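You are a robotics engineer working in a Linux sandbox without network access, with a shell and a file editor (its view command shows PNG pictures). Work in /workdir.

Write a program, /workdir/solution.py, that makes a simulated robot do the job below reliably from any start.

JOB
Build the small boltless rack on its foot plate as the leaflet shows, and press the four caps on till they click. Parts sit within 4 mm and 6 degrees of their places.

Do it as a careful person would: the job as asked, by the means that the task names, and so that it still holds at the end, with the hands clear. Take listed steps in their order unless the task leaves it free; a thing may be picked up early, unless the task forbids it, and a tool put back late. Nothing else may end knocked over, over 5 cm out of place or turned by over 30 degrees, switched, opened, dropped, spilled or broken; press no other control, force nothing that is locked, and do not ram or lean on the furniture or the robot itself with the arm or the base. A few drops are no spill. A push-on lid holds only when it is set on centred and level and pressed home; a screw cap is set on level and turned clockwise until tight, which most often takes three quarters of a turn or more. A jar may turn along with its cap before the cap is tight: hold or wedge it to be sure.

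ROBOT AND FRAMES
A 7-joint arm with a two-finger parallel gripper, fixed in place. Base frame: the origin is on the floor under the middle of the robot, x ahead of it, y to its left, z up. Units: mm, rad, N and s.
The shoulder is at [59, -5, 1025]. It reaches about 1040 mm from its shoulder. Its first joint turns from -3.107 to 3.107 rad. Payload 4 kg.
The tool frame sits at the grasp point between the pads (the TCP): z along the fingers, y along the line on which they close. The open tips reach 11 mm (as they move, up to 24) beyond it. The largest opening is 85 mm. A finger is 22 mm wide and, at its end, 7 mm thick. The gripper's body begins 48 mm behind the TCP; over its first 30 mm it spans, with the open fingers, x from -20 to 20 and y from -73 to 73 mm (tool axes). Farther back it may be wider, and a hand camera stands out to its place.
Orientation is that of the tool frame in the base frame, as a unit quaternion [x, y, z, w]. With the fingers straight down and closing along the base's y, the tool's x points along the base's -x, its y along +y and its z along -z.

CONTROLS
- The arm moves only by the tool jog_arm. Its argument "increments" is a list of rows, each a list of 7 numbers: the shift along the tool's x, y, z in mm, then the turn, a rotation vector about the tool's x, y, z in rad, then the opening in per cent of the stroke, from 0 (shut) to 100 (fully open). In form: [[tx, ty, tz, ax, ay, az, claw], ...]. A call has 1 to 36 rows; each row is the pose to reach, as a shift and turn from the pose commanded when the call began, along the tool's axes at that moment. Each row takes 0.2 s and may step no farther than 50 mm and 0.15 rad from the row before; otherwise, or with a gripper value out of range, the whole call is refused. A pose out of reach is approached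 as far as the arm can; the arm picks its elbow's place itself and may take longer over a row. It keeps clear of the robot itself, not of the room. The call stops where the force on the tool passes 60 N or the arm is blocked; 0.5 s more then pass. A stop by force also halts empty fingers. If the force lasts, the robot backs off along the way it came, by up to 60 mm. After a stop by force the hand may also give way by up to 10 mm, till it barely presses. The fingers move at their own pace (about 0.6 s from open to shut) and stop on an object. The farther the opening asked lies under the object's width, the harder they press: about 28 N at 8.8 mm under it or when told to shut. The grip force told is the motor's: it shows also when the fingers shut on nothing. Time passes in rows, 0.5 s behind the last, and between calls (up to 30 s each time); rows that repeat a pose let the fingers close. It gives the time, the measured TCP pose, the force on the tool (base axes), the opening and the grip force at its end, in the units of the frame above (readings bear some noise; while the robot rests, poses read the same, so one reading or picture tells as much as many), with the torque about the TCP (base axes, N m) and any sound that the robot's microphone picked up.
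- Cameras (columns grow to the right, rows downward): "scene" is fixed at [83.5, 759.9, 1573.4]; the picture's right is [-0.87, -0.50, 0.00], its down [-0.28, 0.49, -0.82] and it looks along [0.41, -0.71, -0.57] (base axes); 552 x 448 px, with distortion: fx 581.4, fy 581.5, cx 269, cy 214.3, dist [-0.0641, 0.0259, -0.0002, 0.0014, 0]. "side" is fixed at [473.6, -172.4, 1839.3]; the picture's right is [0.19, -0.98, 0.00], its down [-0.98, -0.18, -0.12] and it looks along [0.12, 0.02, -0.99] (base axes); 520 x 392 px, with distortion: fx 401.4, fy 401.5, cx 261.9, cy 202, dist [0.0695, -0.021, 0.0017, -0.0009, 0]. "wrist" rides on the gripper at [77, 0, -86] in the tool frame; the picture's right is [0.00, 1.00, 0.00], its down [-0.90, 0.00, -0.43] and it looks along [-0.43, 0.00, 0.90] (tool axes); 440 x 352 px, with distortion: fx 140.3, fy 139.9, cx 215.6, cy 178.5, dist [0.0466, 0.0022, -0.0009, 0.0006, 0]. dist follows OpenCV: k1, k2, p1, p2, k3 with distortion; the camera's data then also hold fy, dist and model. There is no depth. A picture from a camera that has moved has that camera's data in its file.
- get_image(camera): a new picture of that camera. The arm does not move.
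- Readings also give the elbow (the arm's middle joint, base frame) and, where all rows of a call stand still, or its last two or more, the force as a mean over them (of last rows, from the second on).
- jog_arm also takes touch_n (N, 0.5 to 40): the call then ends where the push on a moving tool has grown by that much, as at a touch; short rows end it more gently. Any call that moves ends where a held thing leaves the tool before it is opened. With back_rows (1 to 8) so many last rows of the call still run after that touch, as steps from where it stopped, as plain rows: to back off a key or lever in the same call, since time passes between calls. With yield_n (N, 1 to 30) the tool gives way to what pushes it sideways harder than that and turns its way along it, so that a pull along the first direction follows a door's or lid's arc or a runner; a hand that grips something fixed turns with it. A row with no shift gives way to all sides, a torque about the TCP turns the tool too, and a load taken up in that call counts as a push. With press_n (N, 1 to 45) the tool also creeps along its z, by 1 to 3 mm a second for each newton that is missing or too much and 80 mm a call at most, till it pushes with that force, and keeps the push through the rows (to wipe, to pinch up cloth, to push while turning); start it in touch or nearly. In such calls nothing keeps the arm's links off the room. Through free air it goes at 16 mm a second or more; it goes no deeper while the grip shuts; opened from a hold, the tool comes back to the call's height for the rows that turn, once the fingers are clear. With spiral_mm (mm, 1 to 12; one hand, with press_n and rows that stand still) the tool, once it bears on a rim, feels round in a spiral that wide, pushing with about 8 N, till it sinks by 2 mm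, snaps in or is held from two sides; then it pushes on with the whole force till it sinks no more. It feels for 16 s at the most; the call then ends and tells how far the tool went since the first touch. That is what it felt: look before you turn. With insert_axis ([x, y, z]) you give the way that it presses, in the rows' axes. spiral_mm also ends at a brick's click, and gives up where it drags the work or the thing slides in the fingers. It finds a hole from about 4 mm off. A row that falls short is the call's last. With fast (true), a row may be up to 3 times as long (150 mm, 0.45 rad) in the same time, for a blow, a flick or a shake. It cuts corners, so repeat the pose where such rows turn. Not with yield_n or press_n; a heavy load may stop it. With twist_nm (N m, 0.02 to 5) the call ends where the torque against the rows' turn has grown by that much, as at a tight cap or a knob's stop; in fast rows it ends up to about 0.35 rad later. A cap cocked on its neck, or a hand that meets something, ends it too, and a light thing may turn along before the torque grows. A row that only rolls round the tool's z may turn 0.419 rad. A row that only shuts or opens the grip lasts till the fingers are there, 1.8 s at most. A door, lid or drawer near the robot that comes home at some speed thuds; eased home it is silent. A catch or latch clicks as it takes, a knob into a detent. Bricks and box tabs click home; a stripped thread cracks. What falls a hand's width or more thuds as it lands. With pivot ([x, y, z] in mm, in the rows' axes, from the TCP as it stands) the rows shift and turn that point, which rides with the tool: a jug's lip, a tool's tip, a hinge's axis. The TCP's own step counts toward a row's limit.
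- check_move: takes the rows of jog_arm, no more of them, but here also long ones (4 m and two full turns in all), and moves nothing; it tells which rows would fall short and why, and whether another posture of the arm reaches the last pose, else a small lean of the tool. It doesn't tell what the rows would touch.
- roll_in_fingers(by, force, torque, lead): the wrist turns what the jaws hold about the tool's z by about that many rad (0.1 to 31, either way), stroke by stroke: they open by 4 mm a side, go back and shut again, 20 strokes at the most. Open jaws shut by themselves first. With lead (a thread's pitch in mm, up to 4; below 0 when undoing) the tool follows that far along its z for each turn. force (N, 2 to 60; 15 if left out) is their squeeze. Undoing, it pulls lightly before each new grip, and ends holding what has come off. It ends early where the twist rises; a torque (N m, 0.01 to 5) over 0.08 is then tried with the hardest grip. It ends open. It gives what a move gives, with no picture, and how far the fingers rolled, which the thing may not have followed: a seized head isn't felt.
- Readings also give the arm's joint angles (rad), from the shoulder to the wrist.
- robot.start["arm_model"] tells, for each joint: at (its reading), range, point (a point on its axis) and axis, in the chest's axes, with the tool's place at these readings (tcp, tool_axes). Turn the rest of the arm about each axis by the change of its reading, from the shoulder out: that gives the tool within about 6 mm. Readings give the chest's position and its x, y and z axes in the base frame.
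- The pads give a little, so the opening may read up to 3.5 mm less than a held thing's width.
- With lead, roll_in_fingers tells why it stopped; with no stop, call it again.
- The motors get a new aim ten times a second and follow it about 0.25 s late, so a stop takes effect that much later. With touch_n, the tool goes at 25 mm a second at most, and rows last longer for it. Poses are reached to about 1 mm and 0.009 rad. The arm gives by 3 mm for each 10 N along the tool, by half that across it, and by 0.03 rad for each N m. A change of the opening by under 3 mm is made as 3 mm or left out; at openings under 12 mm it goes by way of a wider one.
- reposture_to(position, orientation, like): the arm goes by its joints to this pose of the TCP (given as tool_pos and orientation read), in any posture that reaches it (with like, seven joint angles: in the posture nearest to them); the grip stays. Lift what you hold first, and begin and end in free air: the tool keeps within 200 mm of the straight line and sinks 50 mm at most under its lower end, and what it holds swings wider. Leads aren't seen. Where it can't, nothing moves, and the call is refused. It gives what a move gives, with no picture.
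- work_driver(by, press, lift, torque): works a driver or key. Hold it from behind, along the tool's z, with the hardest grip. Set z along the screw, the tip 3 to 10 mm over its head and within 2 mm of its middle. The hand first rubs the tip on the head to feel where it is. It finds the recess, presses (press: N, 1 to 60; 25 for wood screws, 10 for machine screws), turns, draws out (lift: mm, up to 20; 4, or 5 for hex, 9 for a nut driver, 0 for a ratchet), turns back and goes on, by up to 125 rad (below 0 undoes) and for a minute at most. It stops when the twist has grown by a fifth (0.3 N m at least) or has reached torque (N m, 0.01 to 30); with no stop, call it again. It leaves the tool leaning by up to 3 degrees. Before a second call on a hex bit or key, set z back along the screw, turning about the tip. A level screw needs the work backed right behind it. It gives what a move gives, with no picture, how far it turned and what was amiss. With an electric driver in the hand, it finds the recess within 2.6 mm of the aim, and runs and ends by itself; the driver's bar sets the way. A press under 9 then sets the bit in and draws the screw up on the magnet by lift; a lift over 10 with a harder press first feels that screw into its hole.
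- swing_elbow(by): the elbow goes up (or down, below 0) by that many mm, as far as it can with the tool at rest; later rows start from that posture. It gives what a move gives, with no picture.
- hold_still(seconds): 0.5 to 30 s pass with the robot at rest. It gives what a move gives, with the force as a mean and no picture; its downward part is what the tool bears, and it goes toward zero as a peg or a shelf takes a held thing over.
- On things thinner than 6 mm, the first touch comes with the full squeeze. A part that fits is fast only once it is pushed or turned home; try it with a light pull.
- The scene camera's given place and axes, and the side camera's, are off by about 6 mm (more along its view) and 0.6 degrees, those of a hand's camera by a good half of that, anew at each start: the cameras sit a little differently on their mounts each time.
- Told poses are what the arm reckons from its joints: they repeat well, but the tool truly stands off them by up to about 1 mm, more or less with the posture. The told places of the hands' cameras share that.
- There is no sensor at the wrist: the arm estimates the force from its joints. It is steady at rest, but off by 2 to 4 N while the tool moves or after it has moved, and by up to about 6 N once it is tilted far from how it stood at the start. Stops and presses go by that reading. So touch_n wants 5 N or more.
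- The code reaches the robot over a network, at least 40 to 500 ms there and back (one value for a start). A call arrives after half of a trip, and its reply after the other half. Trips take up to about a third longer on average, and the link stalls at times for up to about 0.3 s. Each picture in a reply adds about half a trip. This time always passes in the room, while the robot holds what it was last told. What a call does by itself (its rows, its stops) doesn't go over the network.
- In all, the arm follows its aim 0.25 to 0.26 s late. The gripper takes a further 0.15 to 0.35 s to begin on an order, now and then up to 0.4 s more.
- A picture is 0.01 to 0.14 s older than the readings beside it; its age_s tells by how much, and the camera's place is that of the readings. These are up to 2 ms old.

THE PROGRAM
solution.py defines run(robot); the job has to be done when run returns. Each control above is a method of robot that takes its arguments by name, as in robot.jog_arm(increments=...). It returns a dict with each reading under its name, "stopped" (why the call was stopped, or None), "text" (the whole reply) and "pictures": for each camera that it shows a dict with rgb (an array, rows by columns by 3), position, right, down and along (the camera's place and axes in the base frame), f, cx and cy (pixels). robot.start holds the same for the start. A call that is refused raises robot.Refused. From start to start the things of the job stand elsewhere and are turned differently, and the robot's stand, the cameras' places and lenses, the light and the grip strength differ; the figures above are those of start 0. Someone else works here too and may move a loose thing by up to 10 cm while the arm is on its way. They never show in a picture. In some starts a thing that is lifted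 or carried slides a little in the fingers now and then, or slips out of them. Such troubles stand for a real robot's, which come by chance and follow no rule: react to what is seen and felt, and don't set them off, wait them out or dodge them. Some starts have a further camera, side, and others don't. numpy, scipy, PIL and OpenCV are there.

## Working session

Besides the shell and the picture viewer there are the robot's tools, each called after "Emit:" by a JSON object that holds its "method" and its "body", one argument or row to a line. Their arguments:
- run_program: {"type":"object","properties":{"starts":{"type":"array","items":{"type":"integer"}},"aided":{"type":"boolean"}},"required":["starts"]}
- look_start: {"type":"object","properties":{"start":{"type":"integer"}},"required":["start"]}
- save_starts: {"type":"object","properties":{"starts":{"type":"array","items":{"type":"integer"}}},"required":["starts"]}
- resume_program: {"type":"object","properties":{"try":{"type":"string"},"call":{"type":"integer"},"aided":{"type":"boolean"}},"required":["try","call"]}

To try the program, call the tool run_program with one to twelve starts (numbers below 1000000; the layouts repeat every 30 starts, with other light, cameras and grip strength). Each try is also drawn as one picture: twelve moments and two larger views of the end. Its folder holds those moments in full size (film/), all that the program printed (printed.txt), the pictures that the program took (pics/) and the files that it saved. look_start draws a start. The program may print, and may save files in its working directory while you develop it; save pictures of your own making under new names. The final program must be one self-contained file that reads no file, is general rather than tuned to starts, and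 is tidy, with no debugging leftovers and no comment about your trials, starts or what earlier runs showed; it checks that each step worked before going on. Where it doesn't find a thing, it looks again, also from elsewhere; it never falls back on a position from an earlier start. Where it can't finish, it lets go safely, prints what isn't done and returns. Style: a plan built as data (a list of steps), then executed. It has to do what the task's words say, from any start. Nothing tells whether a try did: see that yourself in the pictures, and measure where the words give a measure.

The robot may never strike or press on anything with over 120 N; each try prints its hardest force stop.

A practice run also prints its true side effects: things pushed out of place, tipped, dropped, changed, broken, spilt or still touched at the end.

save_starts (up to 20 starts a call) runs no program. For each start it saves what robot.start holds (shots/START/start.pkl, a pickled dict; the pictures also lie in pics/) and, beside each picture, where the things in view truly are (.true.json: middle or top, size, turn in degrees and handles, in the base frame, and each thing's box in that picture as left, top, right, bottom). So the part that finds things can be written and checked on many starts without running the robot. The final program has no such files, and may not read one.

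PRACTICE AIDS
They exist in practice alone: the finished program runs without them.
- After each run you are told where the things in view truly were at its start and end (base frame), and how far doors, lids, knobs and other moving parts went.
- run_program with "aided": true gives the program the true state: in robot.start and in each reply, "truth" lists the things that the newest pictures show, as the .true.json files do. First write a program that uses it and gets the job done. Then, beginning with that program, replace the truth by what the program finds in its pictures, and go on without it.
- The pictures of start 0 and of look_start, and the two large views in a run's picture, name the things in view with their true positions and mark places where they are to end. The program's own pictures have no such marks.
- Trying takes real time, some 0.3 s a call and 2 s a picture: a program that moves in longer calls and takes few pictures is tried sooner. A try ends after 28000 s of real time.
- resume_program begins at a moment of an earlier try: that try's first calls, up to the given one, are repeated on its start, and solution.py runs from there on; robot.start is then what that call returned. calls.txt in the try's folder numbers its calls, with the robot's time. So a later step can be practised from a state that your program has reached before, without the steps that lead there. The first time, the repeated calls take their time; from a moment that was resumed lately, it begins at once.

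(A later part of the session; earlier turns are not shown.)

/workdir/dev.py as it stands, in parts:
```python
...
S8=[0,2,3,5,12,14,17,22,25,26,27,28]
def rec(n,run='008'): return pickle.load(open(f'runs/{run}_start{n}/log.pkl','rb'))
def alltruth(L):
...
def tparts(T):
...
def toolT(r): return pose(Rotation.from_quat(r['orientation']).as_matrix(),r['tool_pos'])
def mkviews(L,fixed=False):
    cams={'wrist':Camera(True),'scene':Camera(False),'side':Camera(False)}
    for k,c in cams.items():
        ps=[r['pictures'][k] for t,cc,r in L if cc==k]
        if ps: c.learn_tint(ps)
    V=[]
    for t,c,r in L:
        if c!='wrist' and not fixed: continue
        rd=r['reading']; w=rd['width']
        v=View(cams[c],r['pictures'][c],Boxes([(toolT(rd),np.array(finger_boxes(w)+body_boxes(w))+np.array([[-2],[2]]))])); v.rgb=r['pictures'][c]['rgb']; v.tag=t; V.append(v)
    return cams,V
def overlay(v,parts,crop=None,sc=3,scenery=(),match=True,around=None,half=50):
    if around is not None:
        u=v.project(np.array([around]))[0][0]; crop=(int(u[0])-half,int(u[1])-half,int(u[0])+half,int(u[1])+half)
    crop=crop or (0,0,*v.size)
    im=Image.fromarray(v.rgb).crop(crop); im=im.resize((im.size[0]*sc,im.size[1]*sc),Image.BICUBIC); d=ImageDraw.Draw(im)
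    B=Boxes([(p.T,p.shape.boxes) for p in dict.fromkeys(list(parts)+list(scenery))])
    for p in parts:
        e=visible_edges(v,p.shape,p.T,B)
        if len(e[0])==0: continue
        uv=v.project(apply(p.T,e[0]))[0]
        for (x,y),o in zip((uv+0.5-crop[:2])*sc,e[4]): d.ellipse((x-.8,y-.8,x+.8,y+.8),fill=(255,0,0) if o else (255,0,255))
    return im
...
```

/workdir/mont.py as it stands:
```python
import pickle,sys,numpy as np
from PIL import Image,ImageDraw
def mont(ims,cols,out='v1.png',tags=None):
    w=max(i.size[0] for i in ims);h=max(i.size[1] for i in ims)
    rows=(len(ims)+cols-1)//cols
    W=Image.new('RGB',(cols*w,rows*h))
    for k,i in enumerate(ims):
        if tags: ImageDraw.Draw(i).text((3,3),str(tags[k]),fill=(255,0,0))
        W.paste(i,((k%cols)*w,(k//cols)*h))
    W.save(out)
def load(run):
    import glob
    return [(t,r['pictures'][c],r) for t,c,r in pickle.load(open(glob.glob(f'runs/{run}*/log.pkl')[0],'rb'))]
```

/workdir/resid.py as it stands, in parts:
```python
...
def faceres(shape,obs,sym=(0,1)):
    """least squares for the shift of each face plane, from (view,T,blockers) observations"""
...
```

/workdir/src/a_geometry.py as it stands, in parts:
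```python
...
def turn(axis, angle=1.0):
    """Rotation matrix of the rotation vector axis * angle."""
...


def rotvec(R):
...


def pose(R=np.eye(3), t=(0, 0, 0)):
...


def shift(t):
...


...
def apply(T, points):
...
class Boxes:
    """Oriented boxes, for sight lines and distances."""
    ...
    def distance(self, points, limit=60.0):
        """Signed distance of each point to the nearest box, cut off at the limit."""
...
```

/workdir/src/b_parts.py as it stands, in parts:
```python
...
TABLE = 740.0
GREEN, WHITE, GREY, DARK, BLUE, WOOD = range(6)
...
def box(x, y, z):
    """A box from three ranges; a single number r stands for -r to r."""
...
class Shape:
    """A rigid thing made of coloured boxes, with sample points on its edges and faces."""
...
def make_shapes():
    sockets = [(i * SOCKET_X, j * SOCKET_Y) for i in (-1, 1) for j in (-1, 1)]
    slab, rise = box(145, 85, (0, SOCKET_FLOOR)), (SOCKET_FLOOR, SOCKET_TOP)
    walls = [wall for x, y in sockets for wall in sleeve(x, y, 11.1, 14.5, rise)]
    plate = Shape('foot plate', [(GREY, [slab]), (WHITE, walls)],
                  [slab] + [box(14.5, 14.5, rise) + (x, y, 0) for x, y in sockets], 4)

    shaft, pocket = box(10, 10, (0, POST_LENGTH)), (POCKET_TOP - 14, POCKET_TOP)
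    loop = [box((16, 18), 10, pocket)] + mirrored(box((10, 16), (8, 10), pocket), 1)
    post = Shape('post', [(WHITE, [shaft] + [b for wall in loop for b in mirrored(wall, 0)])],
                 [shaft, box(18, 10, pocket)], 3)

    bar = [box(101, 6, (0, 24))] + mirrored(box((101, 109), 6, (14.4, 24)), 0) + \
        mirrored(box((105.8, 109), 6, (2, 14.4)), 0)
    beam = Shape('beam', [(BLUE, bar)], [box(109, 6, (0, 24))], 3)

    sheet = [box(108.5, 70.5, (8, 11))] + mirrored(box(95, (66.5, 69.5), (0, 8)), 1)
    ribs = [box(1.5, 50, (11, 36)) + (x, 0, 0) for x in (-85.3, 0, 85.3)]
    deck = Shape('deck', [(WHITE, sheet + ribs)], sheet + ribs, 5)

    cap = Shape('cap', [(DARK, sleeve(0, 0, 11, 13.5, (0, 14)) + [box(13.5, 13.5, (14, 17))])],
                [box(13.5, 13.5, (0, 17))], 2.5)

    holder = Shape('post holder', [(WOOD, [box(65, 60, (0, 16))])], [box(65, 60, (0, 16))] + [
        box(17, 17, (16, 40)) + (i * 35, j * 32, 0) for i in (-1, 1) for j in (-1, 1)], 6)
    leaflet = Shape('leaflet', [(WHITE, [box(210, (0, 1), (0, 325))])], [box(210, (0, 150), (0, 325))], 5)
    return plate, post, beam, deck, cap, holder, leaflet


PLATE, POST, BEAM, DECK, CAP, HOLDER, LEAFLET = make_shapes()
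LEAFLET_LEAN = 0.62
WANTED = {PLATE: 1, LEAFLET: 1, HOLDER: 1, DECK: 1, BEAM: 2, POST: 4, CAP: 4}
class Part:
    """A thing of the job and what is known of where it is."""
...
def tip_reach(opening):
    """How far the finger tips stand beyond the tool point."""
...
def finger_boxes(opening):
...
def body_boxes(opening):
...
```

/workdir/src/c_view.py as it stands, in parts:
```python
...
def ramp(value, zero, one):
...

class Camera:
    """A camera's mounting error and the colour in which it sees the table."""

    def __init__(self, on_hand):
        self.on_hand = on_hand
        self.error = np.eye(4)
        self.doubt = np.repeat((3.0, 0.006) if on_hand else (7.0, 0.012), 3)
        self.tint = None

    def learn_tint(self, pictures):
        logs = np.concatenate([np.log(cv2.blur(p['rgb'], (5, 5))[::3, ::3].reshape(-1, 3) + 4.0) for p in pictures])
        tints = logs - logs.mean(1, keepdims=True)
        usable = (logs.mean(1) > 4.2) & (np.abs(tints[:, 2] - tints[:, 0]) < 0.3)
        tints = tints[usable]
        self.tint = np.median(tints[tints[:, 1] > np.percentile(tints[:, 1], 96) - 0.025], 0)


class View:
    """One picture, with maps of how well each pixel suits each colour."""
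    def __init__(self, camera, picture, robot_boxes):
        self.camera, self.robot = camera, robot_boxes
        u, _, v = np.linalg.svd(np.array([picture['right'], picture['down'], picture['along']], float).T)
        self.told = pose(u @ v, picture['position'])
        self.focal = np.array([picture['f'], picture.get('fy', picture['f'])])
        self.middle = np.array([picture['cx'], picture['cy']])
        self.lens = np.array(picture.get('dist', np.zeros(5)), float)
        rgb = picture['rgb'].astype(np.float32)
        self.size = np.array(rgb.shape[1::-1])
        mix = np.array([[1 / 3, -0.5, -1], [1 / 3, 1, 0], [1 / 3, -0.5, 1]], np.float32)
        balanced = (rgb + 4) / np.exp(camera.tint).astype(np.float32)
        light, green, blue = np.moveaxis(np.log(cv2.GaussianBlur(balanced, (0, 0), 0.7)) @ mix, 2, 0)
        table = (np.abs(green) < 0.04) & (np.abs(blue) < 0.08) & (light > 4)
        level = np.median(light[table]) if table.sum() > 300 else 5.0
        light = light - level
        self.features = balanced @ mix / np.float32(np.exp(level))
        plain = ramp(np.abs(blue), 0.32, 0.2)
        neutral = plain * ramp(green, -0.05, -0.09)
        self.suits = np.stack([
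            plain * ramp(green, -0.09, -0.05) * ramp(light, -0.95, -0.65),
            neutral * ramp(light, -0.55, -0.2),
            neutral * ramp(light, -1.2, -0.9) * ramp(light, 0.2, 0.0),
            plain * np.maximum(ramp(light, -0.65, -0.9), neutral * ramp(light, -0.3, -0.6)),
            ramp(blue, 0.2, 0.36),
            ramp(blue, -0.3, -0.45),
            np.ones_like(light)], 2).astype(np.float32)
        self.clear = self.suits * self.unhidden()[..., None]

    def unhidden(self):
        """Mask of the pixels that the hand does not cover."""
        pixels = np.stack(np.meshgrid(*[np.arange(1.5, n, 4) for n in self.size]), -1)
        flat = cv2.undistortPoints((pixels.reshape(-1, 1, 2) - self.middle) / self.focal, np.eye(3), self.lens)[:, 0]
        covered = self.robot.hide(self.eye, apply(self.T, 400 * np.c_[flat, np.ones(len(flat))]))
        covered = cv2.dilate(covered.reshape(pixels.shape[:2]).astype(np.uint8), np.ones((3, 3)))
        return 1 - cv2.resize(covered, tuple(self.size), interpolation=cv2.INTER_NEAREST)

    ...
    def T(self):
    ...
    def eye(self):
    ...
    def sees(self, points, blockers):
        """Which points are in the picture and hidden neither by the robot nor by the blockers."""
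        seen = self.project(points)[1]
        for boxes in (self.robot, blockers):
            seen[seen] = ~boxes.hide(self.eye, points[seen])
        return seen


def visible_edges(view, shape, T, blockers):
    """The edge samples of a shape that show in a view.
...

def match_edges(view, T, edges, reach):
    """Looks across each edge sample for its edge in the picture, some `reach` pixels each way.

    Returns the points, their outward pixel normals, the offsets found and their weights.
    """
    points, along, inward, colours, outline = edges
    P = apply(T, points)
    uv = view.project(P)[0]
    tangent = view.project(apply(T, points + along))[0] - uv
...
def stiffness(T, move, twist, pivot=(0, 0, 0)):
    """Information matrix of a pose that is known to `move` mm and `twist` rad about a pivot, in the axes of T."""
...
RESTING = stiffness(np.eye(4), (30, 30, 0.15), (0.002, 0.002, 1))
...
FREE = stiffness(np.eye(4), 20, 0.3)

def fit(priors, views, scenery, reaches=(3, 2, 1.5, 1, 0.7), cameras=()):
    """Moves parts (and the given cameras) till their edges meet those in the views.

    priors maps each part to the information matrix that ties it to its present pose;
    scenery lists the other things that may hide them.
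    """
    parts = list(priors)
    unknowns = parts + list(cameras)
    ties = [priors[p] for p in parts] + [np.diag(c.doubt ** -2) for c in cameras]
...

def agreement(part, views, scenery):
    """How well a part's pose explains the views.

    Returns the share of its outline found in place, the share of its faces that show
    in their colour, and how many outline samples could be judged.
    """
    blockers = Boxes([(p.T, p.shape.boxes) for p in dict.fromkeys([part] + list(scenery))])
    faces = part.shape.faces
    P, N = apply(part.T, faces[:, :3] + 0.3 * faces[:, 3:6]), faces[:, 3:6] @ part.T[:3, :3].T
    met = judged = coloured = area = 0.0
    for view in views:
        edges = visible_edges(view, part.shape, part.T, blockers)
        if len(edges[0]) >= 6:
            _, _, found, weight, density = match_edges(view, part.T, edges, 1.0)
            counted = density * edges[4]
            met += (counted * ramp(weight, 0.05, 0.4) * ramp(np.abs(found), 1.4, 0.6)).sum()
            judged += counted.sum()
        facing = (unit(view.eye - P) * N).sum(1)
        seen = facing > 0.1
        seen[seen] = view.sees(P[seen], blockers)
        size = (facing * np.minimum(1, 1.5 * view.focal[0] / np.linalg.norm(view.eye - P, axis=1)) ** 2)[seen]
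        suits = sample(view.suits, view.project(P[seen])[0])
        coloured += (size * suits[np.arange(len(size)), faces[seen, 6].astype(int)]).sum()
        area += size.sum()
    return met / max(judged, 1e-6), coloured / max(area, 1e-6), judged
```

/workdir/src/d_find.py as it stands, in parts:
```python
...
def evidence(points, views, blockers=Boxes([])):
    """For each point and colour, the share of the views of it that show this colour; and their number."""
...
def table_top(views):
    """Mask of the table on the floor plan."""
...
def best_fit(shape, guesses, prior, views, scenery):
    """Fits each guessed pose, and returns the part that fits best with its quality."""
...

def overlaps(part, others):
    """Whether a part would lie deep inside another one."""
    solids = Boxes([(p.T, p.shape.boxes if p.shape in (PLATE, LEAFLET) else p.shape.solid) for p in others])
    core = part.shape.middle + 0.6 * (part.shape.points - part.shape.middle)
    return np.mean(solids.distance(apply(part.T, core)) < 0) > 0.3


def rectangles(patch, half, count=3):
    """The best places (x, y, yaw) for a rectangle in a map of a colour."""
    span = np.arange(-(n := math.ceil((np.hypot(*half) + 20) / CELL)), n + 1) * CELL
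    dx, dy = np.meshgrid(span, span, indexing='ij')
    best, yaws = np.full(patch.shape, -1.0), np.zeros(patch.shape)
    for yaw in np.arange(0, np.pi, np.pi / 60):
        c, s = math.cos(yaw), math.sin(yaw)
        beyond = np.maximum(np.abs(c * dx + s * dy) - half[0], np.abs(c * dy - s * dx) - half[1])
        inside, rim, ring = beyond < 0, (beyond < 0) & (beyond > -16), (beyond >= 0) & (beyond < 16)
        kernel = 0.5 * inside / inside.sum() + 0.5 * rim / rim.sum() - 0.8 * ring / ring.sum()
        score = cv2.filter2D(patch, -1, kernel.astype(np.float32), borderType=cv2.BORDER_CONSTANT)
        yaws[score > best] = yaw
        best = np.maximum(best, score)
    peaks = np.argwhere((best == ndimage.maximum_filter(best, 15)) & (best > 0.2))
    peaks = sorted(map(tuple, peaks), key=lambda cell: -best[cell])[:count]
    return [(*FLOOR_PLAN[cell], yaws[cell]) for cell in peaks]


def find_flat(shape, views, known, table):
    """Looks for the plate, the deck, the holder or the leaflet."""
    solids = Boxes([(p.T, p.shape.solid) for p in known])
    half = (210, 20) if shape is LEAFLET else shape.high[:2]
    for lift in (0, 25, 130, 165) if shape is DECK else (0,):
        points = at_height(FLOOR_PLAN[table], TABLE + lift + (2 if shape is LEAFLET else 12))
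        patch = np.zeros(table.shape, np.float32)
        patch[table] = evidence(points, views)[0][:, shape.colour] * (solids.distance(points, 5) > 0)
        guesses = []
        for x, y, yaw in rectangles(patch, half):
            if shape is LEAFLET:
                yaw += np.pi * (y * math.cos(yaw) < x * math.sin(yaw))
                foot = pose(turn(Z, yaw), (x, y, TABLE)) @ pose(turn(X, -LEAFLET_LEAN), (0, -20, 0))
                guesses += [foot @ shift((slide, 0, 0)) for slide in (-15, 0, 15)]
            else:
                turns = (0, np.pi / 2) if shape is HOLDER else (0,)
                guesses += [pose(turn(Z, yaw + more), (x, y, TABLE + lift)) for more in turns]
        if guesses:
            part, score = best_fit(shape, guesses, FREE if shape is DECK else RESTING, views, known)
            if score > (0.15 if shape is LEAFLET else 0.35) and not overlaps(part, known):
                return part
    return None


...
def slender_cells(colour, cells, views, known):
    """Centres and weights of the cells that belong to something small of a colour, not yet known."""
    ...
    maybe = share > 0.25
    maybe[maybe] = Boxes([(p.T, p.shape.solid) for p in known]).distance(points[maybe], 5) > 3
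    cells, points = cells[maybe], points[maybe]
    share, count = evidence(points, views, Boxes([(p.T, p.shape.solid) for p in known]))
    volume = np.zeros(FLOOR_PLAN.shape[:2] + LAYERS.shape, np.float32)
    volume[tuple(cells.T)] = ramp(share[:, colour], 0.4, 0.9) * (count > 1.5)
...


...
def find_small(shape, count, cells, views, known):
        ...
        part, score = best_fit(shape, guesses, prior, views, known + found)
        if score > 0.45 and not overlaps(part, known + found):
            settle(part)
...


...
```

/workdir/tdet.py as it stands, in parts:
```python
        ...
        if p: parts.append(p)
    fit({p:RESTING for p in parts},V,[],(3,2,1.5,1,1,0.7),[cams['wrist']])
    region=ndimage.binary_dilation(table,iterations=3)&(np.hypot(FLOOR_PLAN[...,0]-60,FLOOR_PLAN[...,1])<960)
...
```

View /workdir/v1.png

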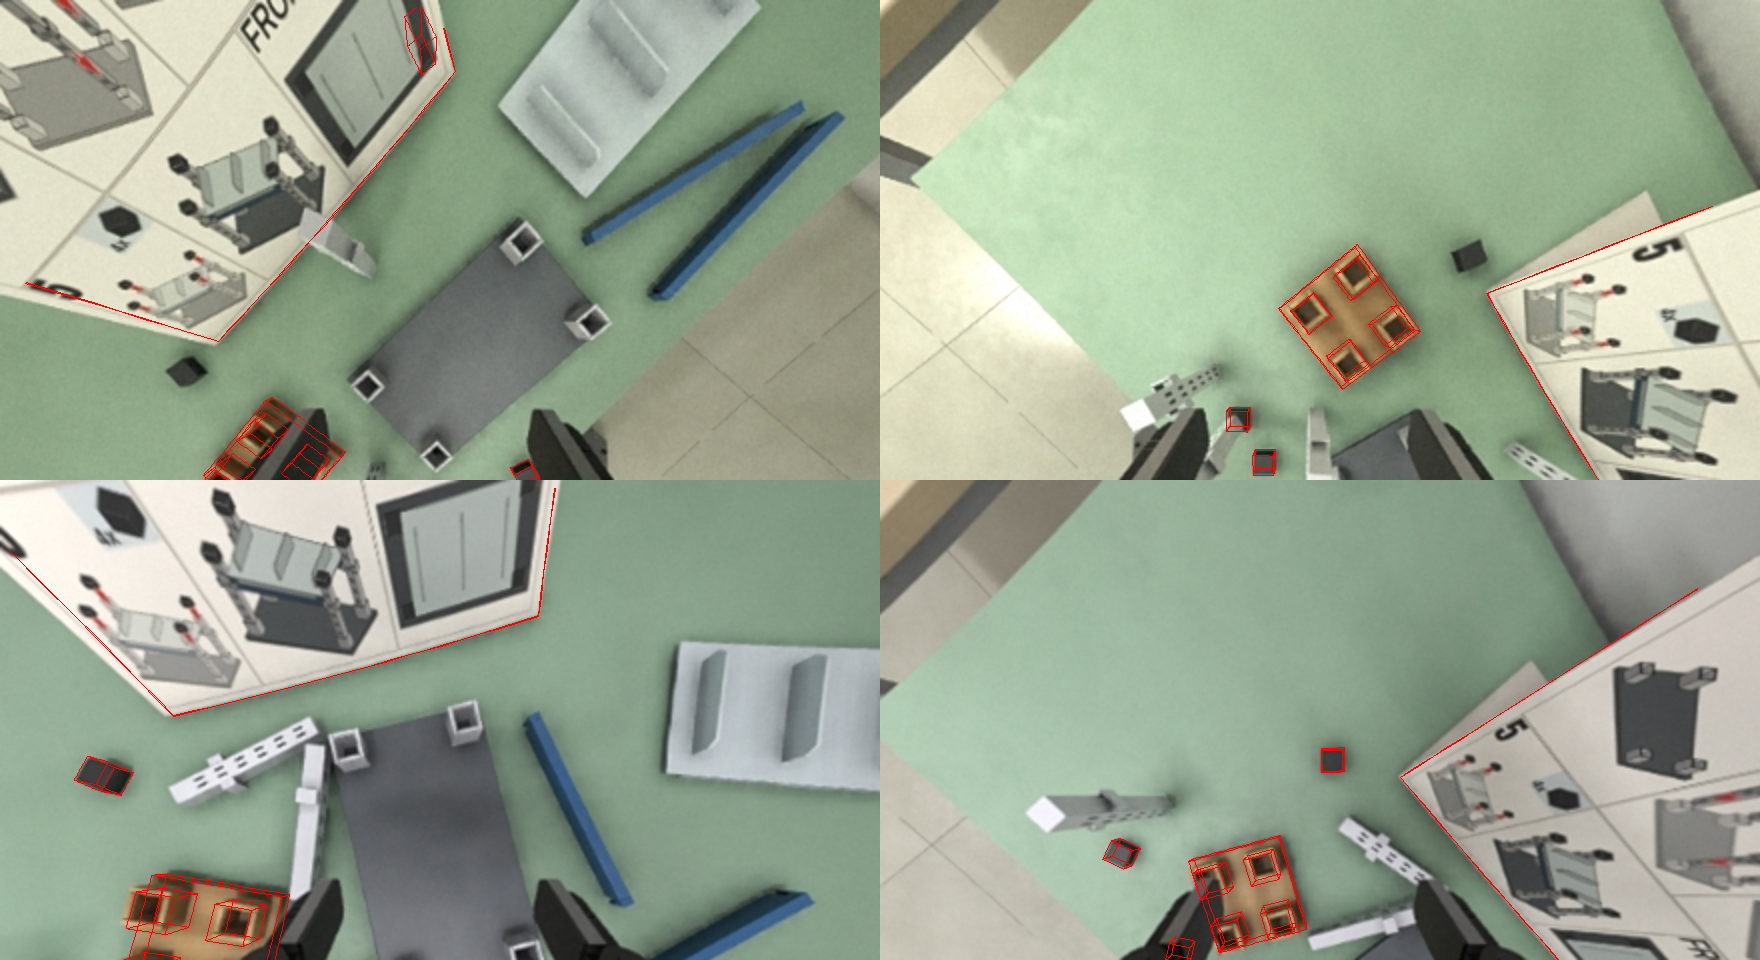

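```bash
cd /workdir && python - <<'EOF'
s=open('src/c_view.py').read()
a=s.index('class Camera:'); b=s.index('        u, _, v = np.linalg.svd')
s=s[:a]+'''class Camera:
    """The hand camera's mounting error and the tint in which it sees the table."""

    def __init__(self, pictures):
        self.error = np.eye(4)
        logs = np.concatenate([np.log(cv2.blur(p['rgb'], (5, 5))[::3, ::3].reshape(-1, 3) + 4.0) for p in pictures])
        tints = logs - logs.mean(1, keepdims=True)
        tints = tints[(logs.mean(1) > 4.2) & (np.abs(tints[:, 2] - tints[:, 0]) < 0.35)]
        self.tint = np.median(tints[tints[:, 1] > np.percentile(tints[:, 1], 96) - 0.025], 0)


class View:
    """One picture of the hand camera, with maps of how well each pixel suits each colour."""

    def __init__(self, camera, picture, tool, opening):
        self.camera, self.tool, self.opening = camera, tool, opening
        self.hand = Boxes([(tool, np.array(finger_boxes(opening) + body_boxes(opening)) + [[-0.7], [0.7]])])
'''+s[b:]
s=s.replace("self.robot.hide","self.hand.hide").replace("(self.robot, blockers)","(self.hand, blockers)").replace("hidden neither by the robot","hidden neither by the hand")
s=s.replace("neutral * ramp(light, -0.55, -0.2),","neutral * ramp(light, -0.55, -0.2) * ramp(blue, -0.17, -0.11),")
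s=s.replace('''def match_edges(''','''def pad_edges(opening):
    """Edge samples of the finger pads in the tool frame, in the form of visible_edges."""
    w, tip = opening / 2, tip_reach(opening)
    rows = []
    for s in (-1, 1):
        rows += [((PADX, s * (w + y), tip - PADZ), Y, Z, False) for y in (2, 3, 4, 5, 6)]
        rows += [((11, s * (w + PADB), tip - z), Z, s * Y, False) for z in range(8, 35, 3)]
        rows += [((-11, s * (w + PADC), tip - z), Z, X, True) for z in range(6, 30, 3)]
        rows += [((x, s * (w + PADD), tip), X, -Z, True) for x in range(-6, 7, 3)]
    points, along, inward, outline = (np.array(column) for column in zip(*rows))
    return points, along, inward, np.full(len(rows), DARK), outline


PADX, PADZ, PADB, PADC, PADD = 11, 38, 0, 0, 0


def match_edges(''')
a=s.index('def fit('); b=s.index('def agreement(')
s=s[:a]+'''def edge_terms(view, T, centre, edges, reach):
    """Offsets of edge samples, their weights, and their slopes for moves of the thing and of the camera."""
    P, normal, found, weight, density = match_edges(view, T, edges, reach)
    local = apply(inv(view.T), P)
    slope = normal * view.focal / local[:, 2:]
    slope = np.c_[slope, -(slope * local[:, :2]).sum(1) / local[:, 2]]
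    pull = slope @ view.T[:3, :3].T
    return found, weight * density, np.c_[pull, np.cross(P - centre, pull)], -np.c_[slope, np.cross(local, slope)]


def fit(priors, views, scenery, reaches=(3, 2, 1.5, 1, 0.7), calibrate=False):
    """Moves parts, and if asked the camera on its mount, till their edges meet those in the views.

    priors maps each part to the information matrix that ties it to its present pose;
    scenery lists the other things that may hide them.
    """
    if not views:
        return
    parts, camera = list(priors), views[0].camera
    ties = [priors[p] for p in parts] + [stiffness(np.eye(4), 3, 0.006)]
    moved, mount = np.zeros((len(ties), 6)), 6 * len(parts) + np.arange(6)
    moved[-1] = calibrate * np.r_[camera.error[:3, 3], rotvec(camera.error[:3, :3])]
    for stage, reach in enumerate(reaches):
        if stage % 2 == 0:
            blockers = Boxes([(p.T, p.shape.boxes) for p in dict.fromkeys(parts + list(scenery))])
            shown = [(i, view, visible_edges(view, part.shape, part.T, blockers))
                     for i, part in enumerate(parts) for view in views]
        terms = []
        for i, view, edges in shown:
            if len(edges[0]) >= 6:
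                found, weight, by_part, by_camera = edge_terms(view, parts[i].T, parts[i].centre, edges, reach)
                terms.append((found, weight, np.c_[by_part, calibrate * by_camera], np.r_[6 * i + np.arange(6), mount]))
        for view in views if calibrate else ():
            found, weight, _, by_camera = edge_terms(view, view.tool, 0, pad_edges(view.opening), reach + 1)
            terms.append((found, PADW * weight, by_camera, mount))
        step = np.zeros(moved.size)
        for _ in range(4):
            H, g = np.zeros((moved.size,) * 2), np.zeros(moved.size)
            for k, tie in enumerate(ties):
                H[6 * k:6 * k + 6, 6 * k:6 * k + 6] = tie
                g[6 * k:6 * k + 6] = -tie @ moved[k]
            for found, weight, J, columns in terms:
                w = weight / (1 + ((found - J @ step[columns]) / (0.6 * reach)) ** 2) ** 2 / reach ** 2
                H[np.ix_(columns, columns)] += J.T @ (J * w[:, None])
                g[columns] += J.T @ (found * w)
            step = np.linalg.solve(H, g)
        step = step.reshape(-1, 6)
        moved += step
        for part, d in zip(parts, step):
            part.T = shift(part.centre + d[:3]) @ pose(turn(d[3:])) @ shift(-part.centre) @ part.T
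        camera.error = camera.error @ pose(turn(step[-1, 3:]), step[-1, :3])


PADW = 3


'''+s[b:]
open('src/c_view.py','w').write(s)
s=open('dev.py').read()
a=s.index('def mkviews'); b=s.index('def overlay')
s=s[:a]+'''def mkviews(L):
    L=[x for x in L if x[1]=='wrist']
    cam=Camera([r['pictures']['wrist'] for t,c,r in L]); V=[]
    for t,c,r in L:
        rd=r['reading']; v=View(cam,r['pictures'][c],toolT(rd),rd['width']); v.rgb=r['pictures'][c]['rgb']; v.tag=t; V.append(v)
    return cam,V
'''+s[b:]
open('dev.py','w').write(s)
s=open('src/b_parts.py').read()
a=s.index("    holder = Shape("); b=s.index("    leaflet = Shape(")
s=s[:a]+'''    stand = [box(65, 60, (0, 16))] + [box(17, 17, (16, 40)) + (i * 35, j * 32, 0) for i in (-1, 1) for j in (-1, 1)]
    holder = Shape('post holder', [(WOOD, stand)], stand, 5)
'''+s[b:]
open('src/b_parts.py','w').write(s)
EOF
sed -i "s/\[cams\['wrist'\]\]/True/" tdet.py resid.py
python - <<'EOF'
exec(open('/workdir/resid.py').read().split("if __name__")[0])
PADW=0; res=[]; hold=[]
for n in S8:
    L=rec(n); cam,V=mkviews(L); T=alltruth(L); parts=tparts(T)
    fit({p:RESTING for p in parts},V,[],(3,2,2,1.5,1,1,0.7,0.7),True)
    r=[]
    for v in V:
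        P,nrm,f,w,d=match_edges(v,v.tool,pad_edges(v.opening),2.5); r.append(np.where(w>0.3,f,np.nan))
    r=np.array(r).reshape(len(V),2,-1); m=[[np.nanmedian(r[:,s,a:b]) for s in (0,1)] for a,b in ((0,5),(5,14),(14,22),(22,27))]
    res.append(np.ravel(m)); 
    x=[x for x in T if 'holder' in x['name']][0]; h=Part(HOLDER,pose(turn(Z,np.radians(x['yaw'])),(*x['centre'][:2],740)))
    fit({h:RESTING},V,parts); B=Boxes([(p.T,p.shape.boxes) for p in parts+[h]]); hold+=[(v,h.T,B) for v in V]
    lf=find_flat(LEAFLET,V,parts,table_top(V)); lean=None
    if lf: fit({lf:stiffness(lf.T,(30,30,30),(0.2,0.002,0.2))},V,parts,(4,3,2,1.5,1,1)); lean=np.arccos(lf.T[2,2])
    print(n,res[-1],'good %.2f'%np.isfinite(r).mean(),'lean %.3f z %.1f'%(lean,lf.T[2,3]))
print(np.nanmean(res,0),np.nanstd(res,0))
faceres(HOLDER,hold)
EOF
```

```text
0 [-0.16 -0.51 -2.85 -1.26 -0.93  0.27 -0.87  0.44] good 0.84 lean 0.533 z 744.8
2 [-2.43 -2.07 -3.5  -2.66 -1.59 -0.85 -0.73  0.05] good 0.95 lean 0.524 z 746.8
3 [ 1.46  0.93 -0.37 -2.4   1.07 -0.5   0.45 -1.12] good 0.94 lean 0.519 z 745.7
5 [ 1.33  1.21 -0.33 -1.43  0.35  0.12 -0.47 -0.78] good 0.85 lean 0.516 z 745.0
12 [-0.42 -0.06 -2.61 -0.98 -0.97  0.58 -0.97  0.32] good 0.98 lean 0.519 z 745.4
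14 [ 0.45  0.75 -1.54 -1.33 -0.41  0.15 -0.59 -0.2 ] good 0.94 lean 0.522 z 745.8
17 [-1.1  -1.33 -2.46 -2.87 -0.72 -1.13  0.03 -0.34] good 0.95 lean 0.517 z 745.0
22 [ 1.99  1.33 -1.04 -2.51  0.33 -1.24 -0.46 -1.49] good 0.91 lean 0.504 z 744.8
25 [-0.44 -0.26 -1.54 -2.09  0.01 -0.58  0.13 -0.61] good 0.91 lean 0.519 z 744.7
26 [-2.04 -2.12 -0.67 -3.91  0.98 -1.89  1.8  -1.48] good 0.95 lean 0.514 z 745.6
27 [ 1.25  1.08  0.42 -3.92  1.93 -1.79  1.3  -2.28] good 0.87 lean 0.519 z 745.2
28 [-1.91 -2.27 -2.49 -1.71 -0.8  -0.33 -0.52  0.66] good 0.95 lean 0.522 z 744.6
[-0.17 -0.28 -1.58 -2.26 -0.06 -0.6  -0.08 -0.57] [1.43 1.32 1.16 0.94 0.99 0.77 0.83 0.86]
post holder rms 0.25 x 18.0->22.01(0.11); x 52.0->57.31(0.10); x 65.0->64.71(0.06); y 15.0->17.23(0.11); y 49.0->52.70(0.09); y 60.0->59.82(0.06); z 0.0->2.35(0.16); z 16.0->15.38(0.08); z 40.0->40.29(0.08)
```

```bash
cd /workdir && python - <<'EOF'
s=open('src/c_view.py').read()
s=s.replace("(PADX, s * (w + y), tip - PADZ)","(11, s * (w + y), tip - 37.7)").replace("w + PADB","w + 1.3").replace("w + PADC","w + 0.3").replace("w + PADD","w + 0.3")
s=s.replace("PADX, PADZ, PADB, PADC, PADD = 11, 38, 0, 0, 0\n\n\n","").replace("PADW = 3\n\n\n","").replace("PADW * weight","8 * weight")
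open('src/c_view.py','w').write(s)
s=open('src/b_parts.py').read()
s=s.replace("box(17, 17, (16, 40)) + (i * 35, j * 32, 0)","box(17.6, 17.6, (16, 40)) + (i * 40, j * 35, 0)")
s=s.replace("""    stand = [box(65, 60, (0, 16))] + [box(17.6, 17.6, (16, 40)) + (i * 40, j * 35, 0) for i in (-1, 1) for j in (-1, 1)]""",
"""    stand = [box(65, 60, (0, 16))]
    stand += [box(17.6, 17.6, (16, 40)) + (i * 40, j * 35, 0) for i in (-1, 1) for j in (-1, 1)]""")
s=s.replace("[box(210, (0, 1), (0, 325))])], [box(210, (0, 150), (0, 325))]","[box(210, (0, 1), (0, 300))])], [box(212, (-3, 150), (-4, 302))]").replace("LEAFLET_LEAN = 0.62","LEAFLET_LEAN = 0.524")
open('src/b_parts.py','w').write(s)
s=open('src/d_find.py').read()
s=s.replace("pose(turn(X, -LEAFLET_LEAN), (0, -20, 0))","pose(turn(X, -LEAFLET_LEAN), (0, -20, 5))")
a=s.index('def overlaps'); b=s.index('def rectangles')
s=s[:a]+'''def plausible(part, others):
    """Whether a part would rest on something, and not lie deep inside another one."""
    solids = Boxes([(p.T, p.shape.solid) for p in others])
    points = apply(part.T, part.shape.points)
    rests = TABLE - 8 < points[:, 2].min() < TABLE + 22 or solids.distance(points).min() < 4
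    return rests and np.mean(solids.distance(part.centre + 0.6 * (points - part.centre)) < 0) < 0.35


'''+s[b:]
s=s.replace("not overlaps(part, known):","(shape is LEAFLET or plausible(part, known)):").replace("not overlaps(part, known + found)","plausible(part, known + found)")
s=s.replace("if score > (0.15 if shape is LEAFLET else 0.35) and","if score > 0.3 and")
s=s.replace("""    maybe[maybe] = Boxes([(p.T, p.shape.solid) for p in known]).distance(points[maybe], 5) > 3
    cells, points = cells[maybe], points[maybe]
    share, count = evidence(points, views, Boxes([(p.T, p.shape.solid) for p in known]))
""","""    for part in known:
        margin = 12 if part.shape is LEAFLET else 3
        maybe[maybe] = Boxes([(part.T, part.shape.solid)]).distance(points[maybe], 15) > margin
    cells, points = cells[maybe], points[maybe]
    share, count = evidence(points, views, Boxes([(p.T, p.shape.solid) for p in known]))
""")
s=s.replace("""            part, score = best_fit(shape, guesses, FREE if shape is DECK else RESTING, views, known)
""","""            part, score = best_fit(shape, guesses, FREE if lift else RESTING, views, known)
            if shape is DECK:
                part, score = best_fit(shape, [part.T], FREE, views, known)
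""")
open('src/d_find.py','w').write(s)
s=open('tdet.py').read()
s=s.replace("cams,V=","cam,V=").replace("(3,2,1.5,1,1,0.7)","(3,3,2,1.5,1,1,0.7)")
open('tdet.py','w').write(s)
EOF
(python tdet.py 0 2 3 5 12 14 > /tmp/o1 & python tdet.py 17 22 25 26 27 28 > /tmp/o2; wait); cat /tmp/o1 /tmp/o2
```

```text
0 31s 14 ['leaflet[1004, -165, 873] d[-16.3, 1.6, 12.2] y0.3 t0/0']
2 39s 14 ['foot plate[555, -137, 761] d[3.3, -1.2, 0.1] y0.0 t0/0', 'post[499, 118, 820] d[2.7, 0.4, 0.0] y0.8 t0/0', 'post[584, 151, 820] d[3.2, 1.1, 0.0] y-0.3 t0/0', 'post[437, 191, 756] d[3.2, 0.8, 0.5] y0.0 t86/85', 'post[775, 179, 820] d[2.3, 0.6, 3.9] y-0.2 t0/0', 'beam[514, -437, 752] d[3.3, -1.6, 0.8] y0.1 t4/0', 'beam[462, -471, 752] d[3.3, -1.9, 0.7] y-0.2 t3/0', 'cap[802, 272, 748] d[4.1, 0.9, 0.5] y0.3 t0/0', 'cap[766, 119, 748] d[3.4, -0.1, 0.5] y1.5 t0/0', 'cap[579, 213, 748] d[3.4, 1.0, 0.5] y1.8 t0/0', 'cap[473, 299, 748] d[3.7, 0.9, 0.5] y0.6 t0/0', 'post holder[673, 130, 760] d[3.6, -0.0, 0.0] y-0.2 t0/0', 'leaflet[940, -82, 873] d[-11.8, -3.4, 12.3] y-0.4 t0/0']
3 38s 14 ['beam[485, -489, 752] d[-0.2, -0.8, 0.4] y-0.1 t3/0', 'deck[729, -399, 758] d[-2.5, 1.7, 4.6] y0.3 t1/0', 'leaflet[929, -60, 873] d[-15.9, -1.4, 12.3] y0.0 t0/0']
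5 37s 14 ['leaflet[925, -182, 873] d[-15.8, -0.5, 12.3] y-0.3 t0/0']
12 45s 13 ['MISS post[353.0, 38.0, 820.0]', 'beam[475, -507, 752] d[1.2, 1.0, 0.6] y-0.1 t3/0', 'beam[402, -543, 752] d[-1.2, 1.2, 0.9] y-0.3 t8/0', 'deck[635, -585, 758] d[1.5, -0.2, -3.2] y1.0 t1/0', 'leaflet[889, -147, 873] d[-15.4, -0.1, 12.3] y0.3 t0/0']
14 27s 14 ['beam[409, -540, 752] d[0.5, -0.2, 1.0] y0.1 t3/0', 'leaflet[914, -63, 873] d[-15.5, -0.6, 12.3] y0.3 t0/0']
17 36s 14 ['deck[682, -519, 758] d[0.4, -0.8, -4.4] y-0.1 t3/0', 'leaflet[942, -91, 873] d[-14.4, -1.2, 12.3] y0.1 t0/0']
22 33s 14 ['beam[517, -349, 752] d[1.5, 0.3, 0.7] y-0.1 t4/0', 'beam[592, -428, 752] d[1.2, -0.4, 0.7] y-0.5 t5/0', 'deck[787, -515, 758] d[-0.9, 3.8, 4.1] y-0.5 t0/0', 'leaflet[1033, -62, 873] d[-15.3, -0.1, 12.2] y-0.2 t0/0']
25 32s 14 ['beam[539, -481, 752] d[1.4, 0.4, 0.7] y0.3 t6/0', 'beam[454, -505, 752] d[-0.3, 0.1, 0.6] y0.2 t4/0', 'deck[725, -530, 758] d[1.2, -0.9, -5.5] y-0.1 t1/0', 'leaflet[948, -158, 873] d[-15.5, 3.1, 12.2] y0.3 t0/0']
26 35s 14 ['beam[546, -524, 752] d[2.6, -1.2, 0.6] y0.0 t2/0', 'deck[798, -523, 758] d[2.8, -0.2, 1.5] y0.0 t0/0', 'MISS cap[381.0, -94.0, 748.0]', 'leaflet[875, -112, 873] d[-13.5, -1.6, 12.3] y0.7 t0/0', 'EXTRA cap [328.0, 9.0, 758.0]']
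27 32s 13 ['MISS post[874.0, -133.0, 820.0]', 'leaflet[1028, -103, 873] d[-14.9, 0.9, 12.3] y-0.2 t0/0']
28 27s 14 ['beam[734, -84, 752] d[-0.1, -0.7, 0.8] y0.3 t5/0', 'deck[867, -7, 758] d[2.8, -0.5, -4.5] y0.1 t1/0', 'cap[566, 637, 748] d[3.5, -0.7, 0.5] y-0.6 t0/0', 'leaflet[773, 447, 873] d[-10.8, -12.1, 12.3] y0.0 t0/0']
```

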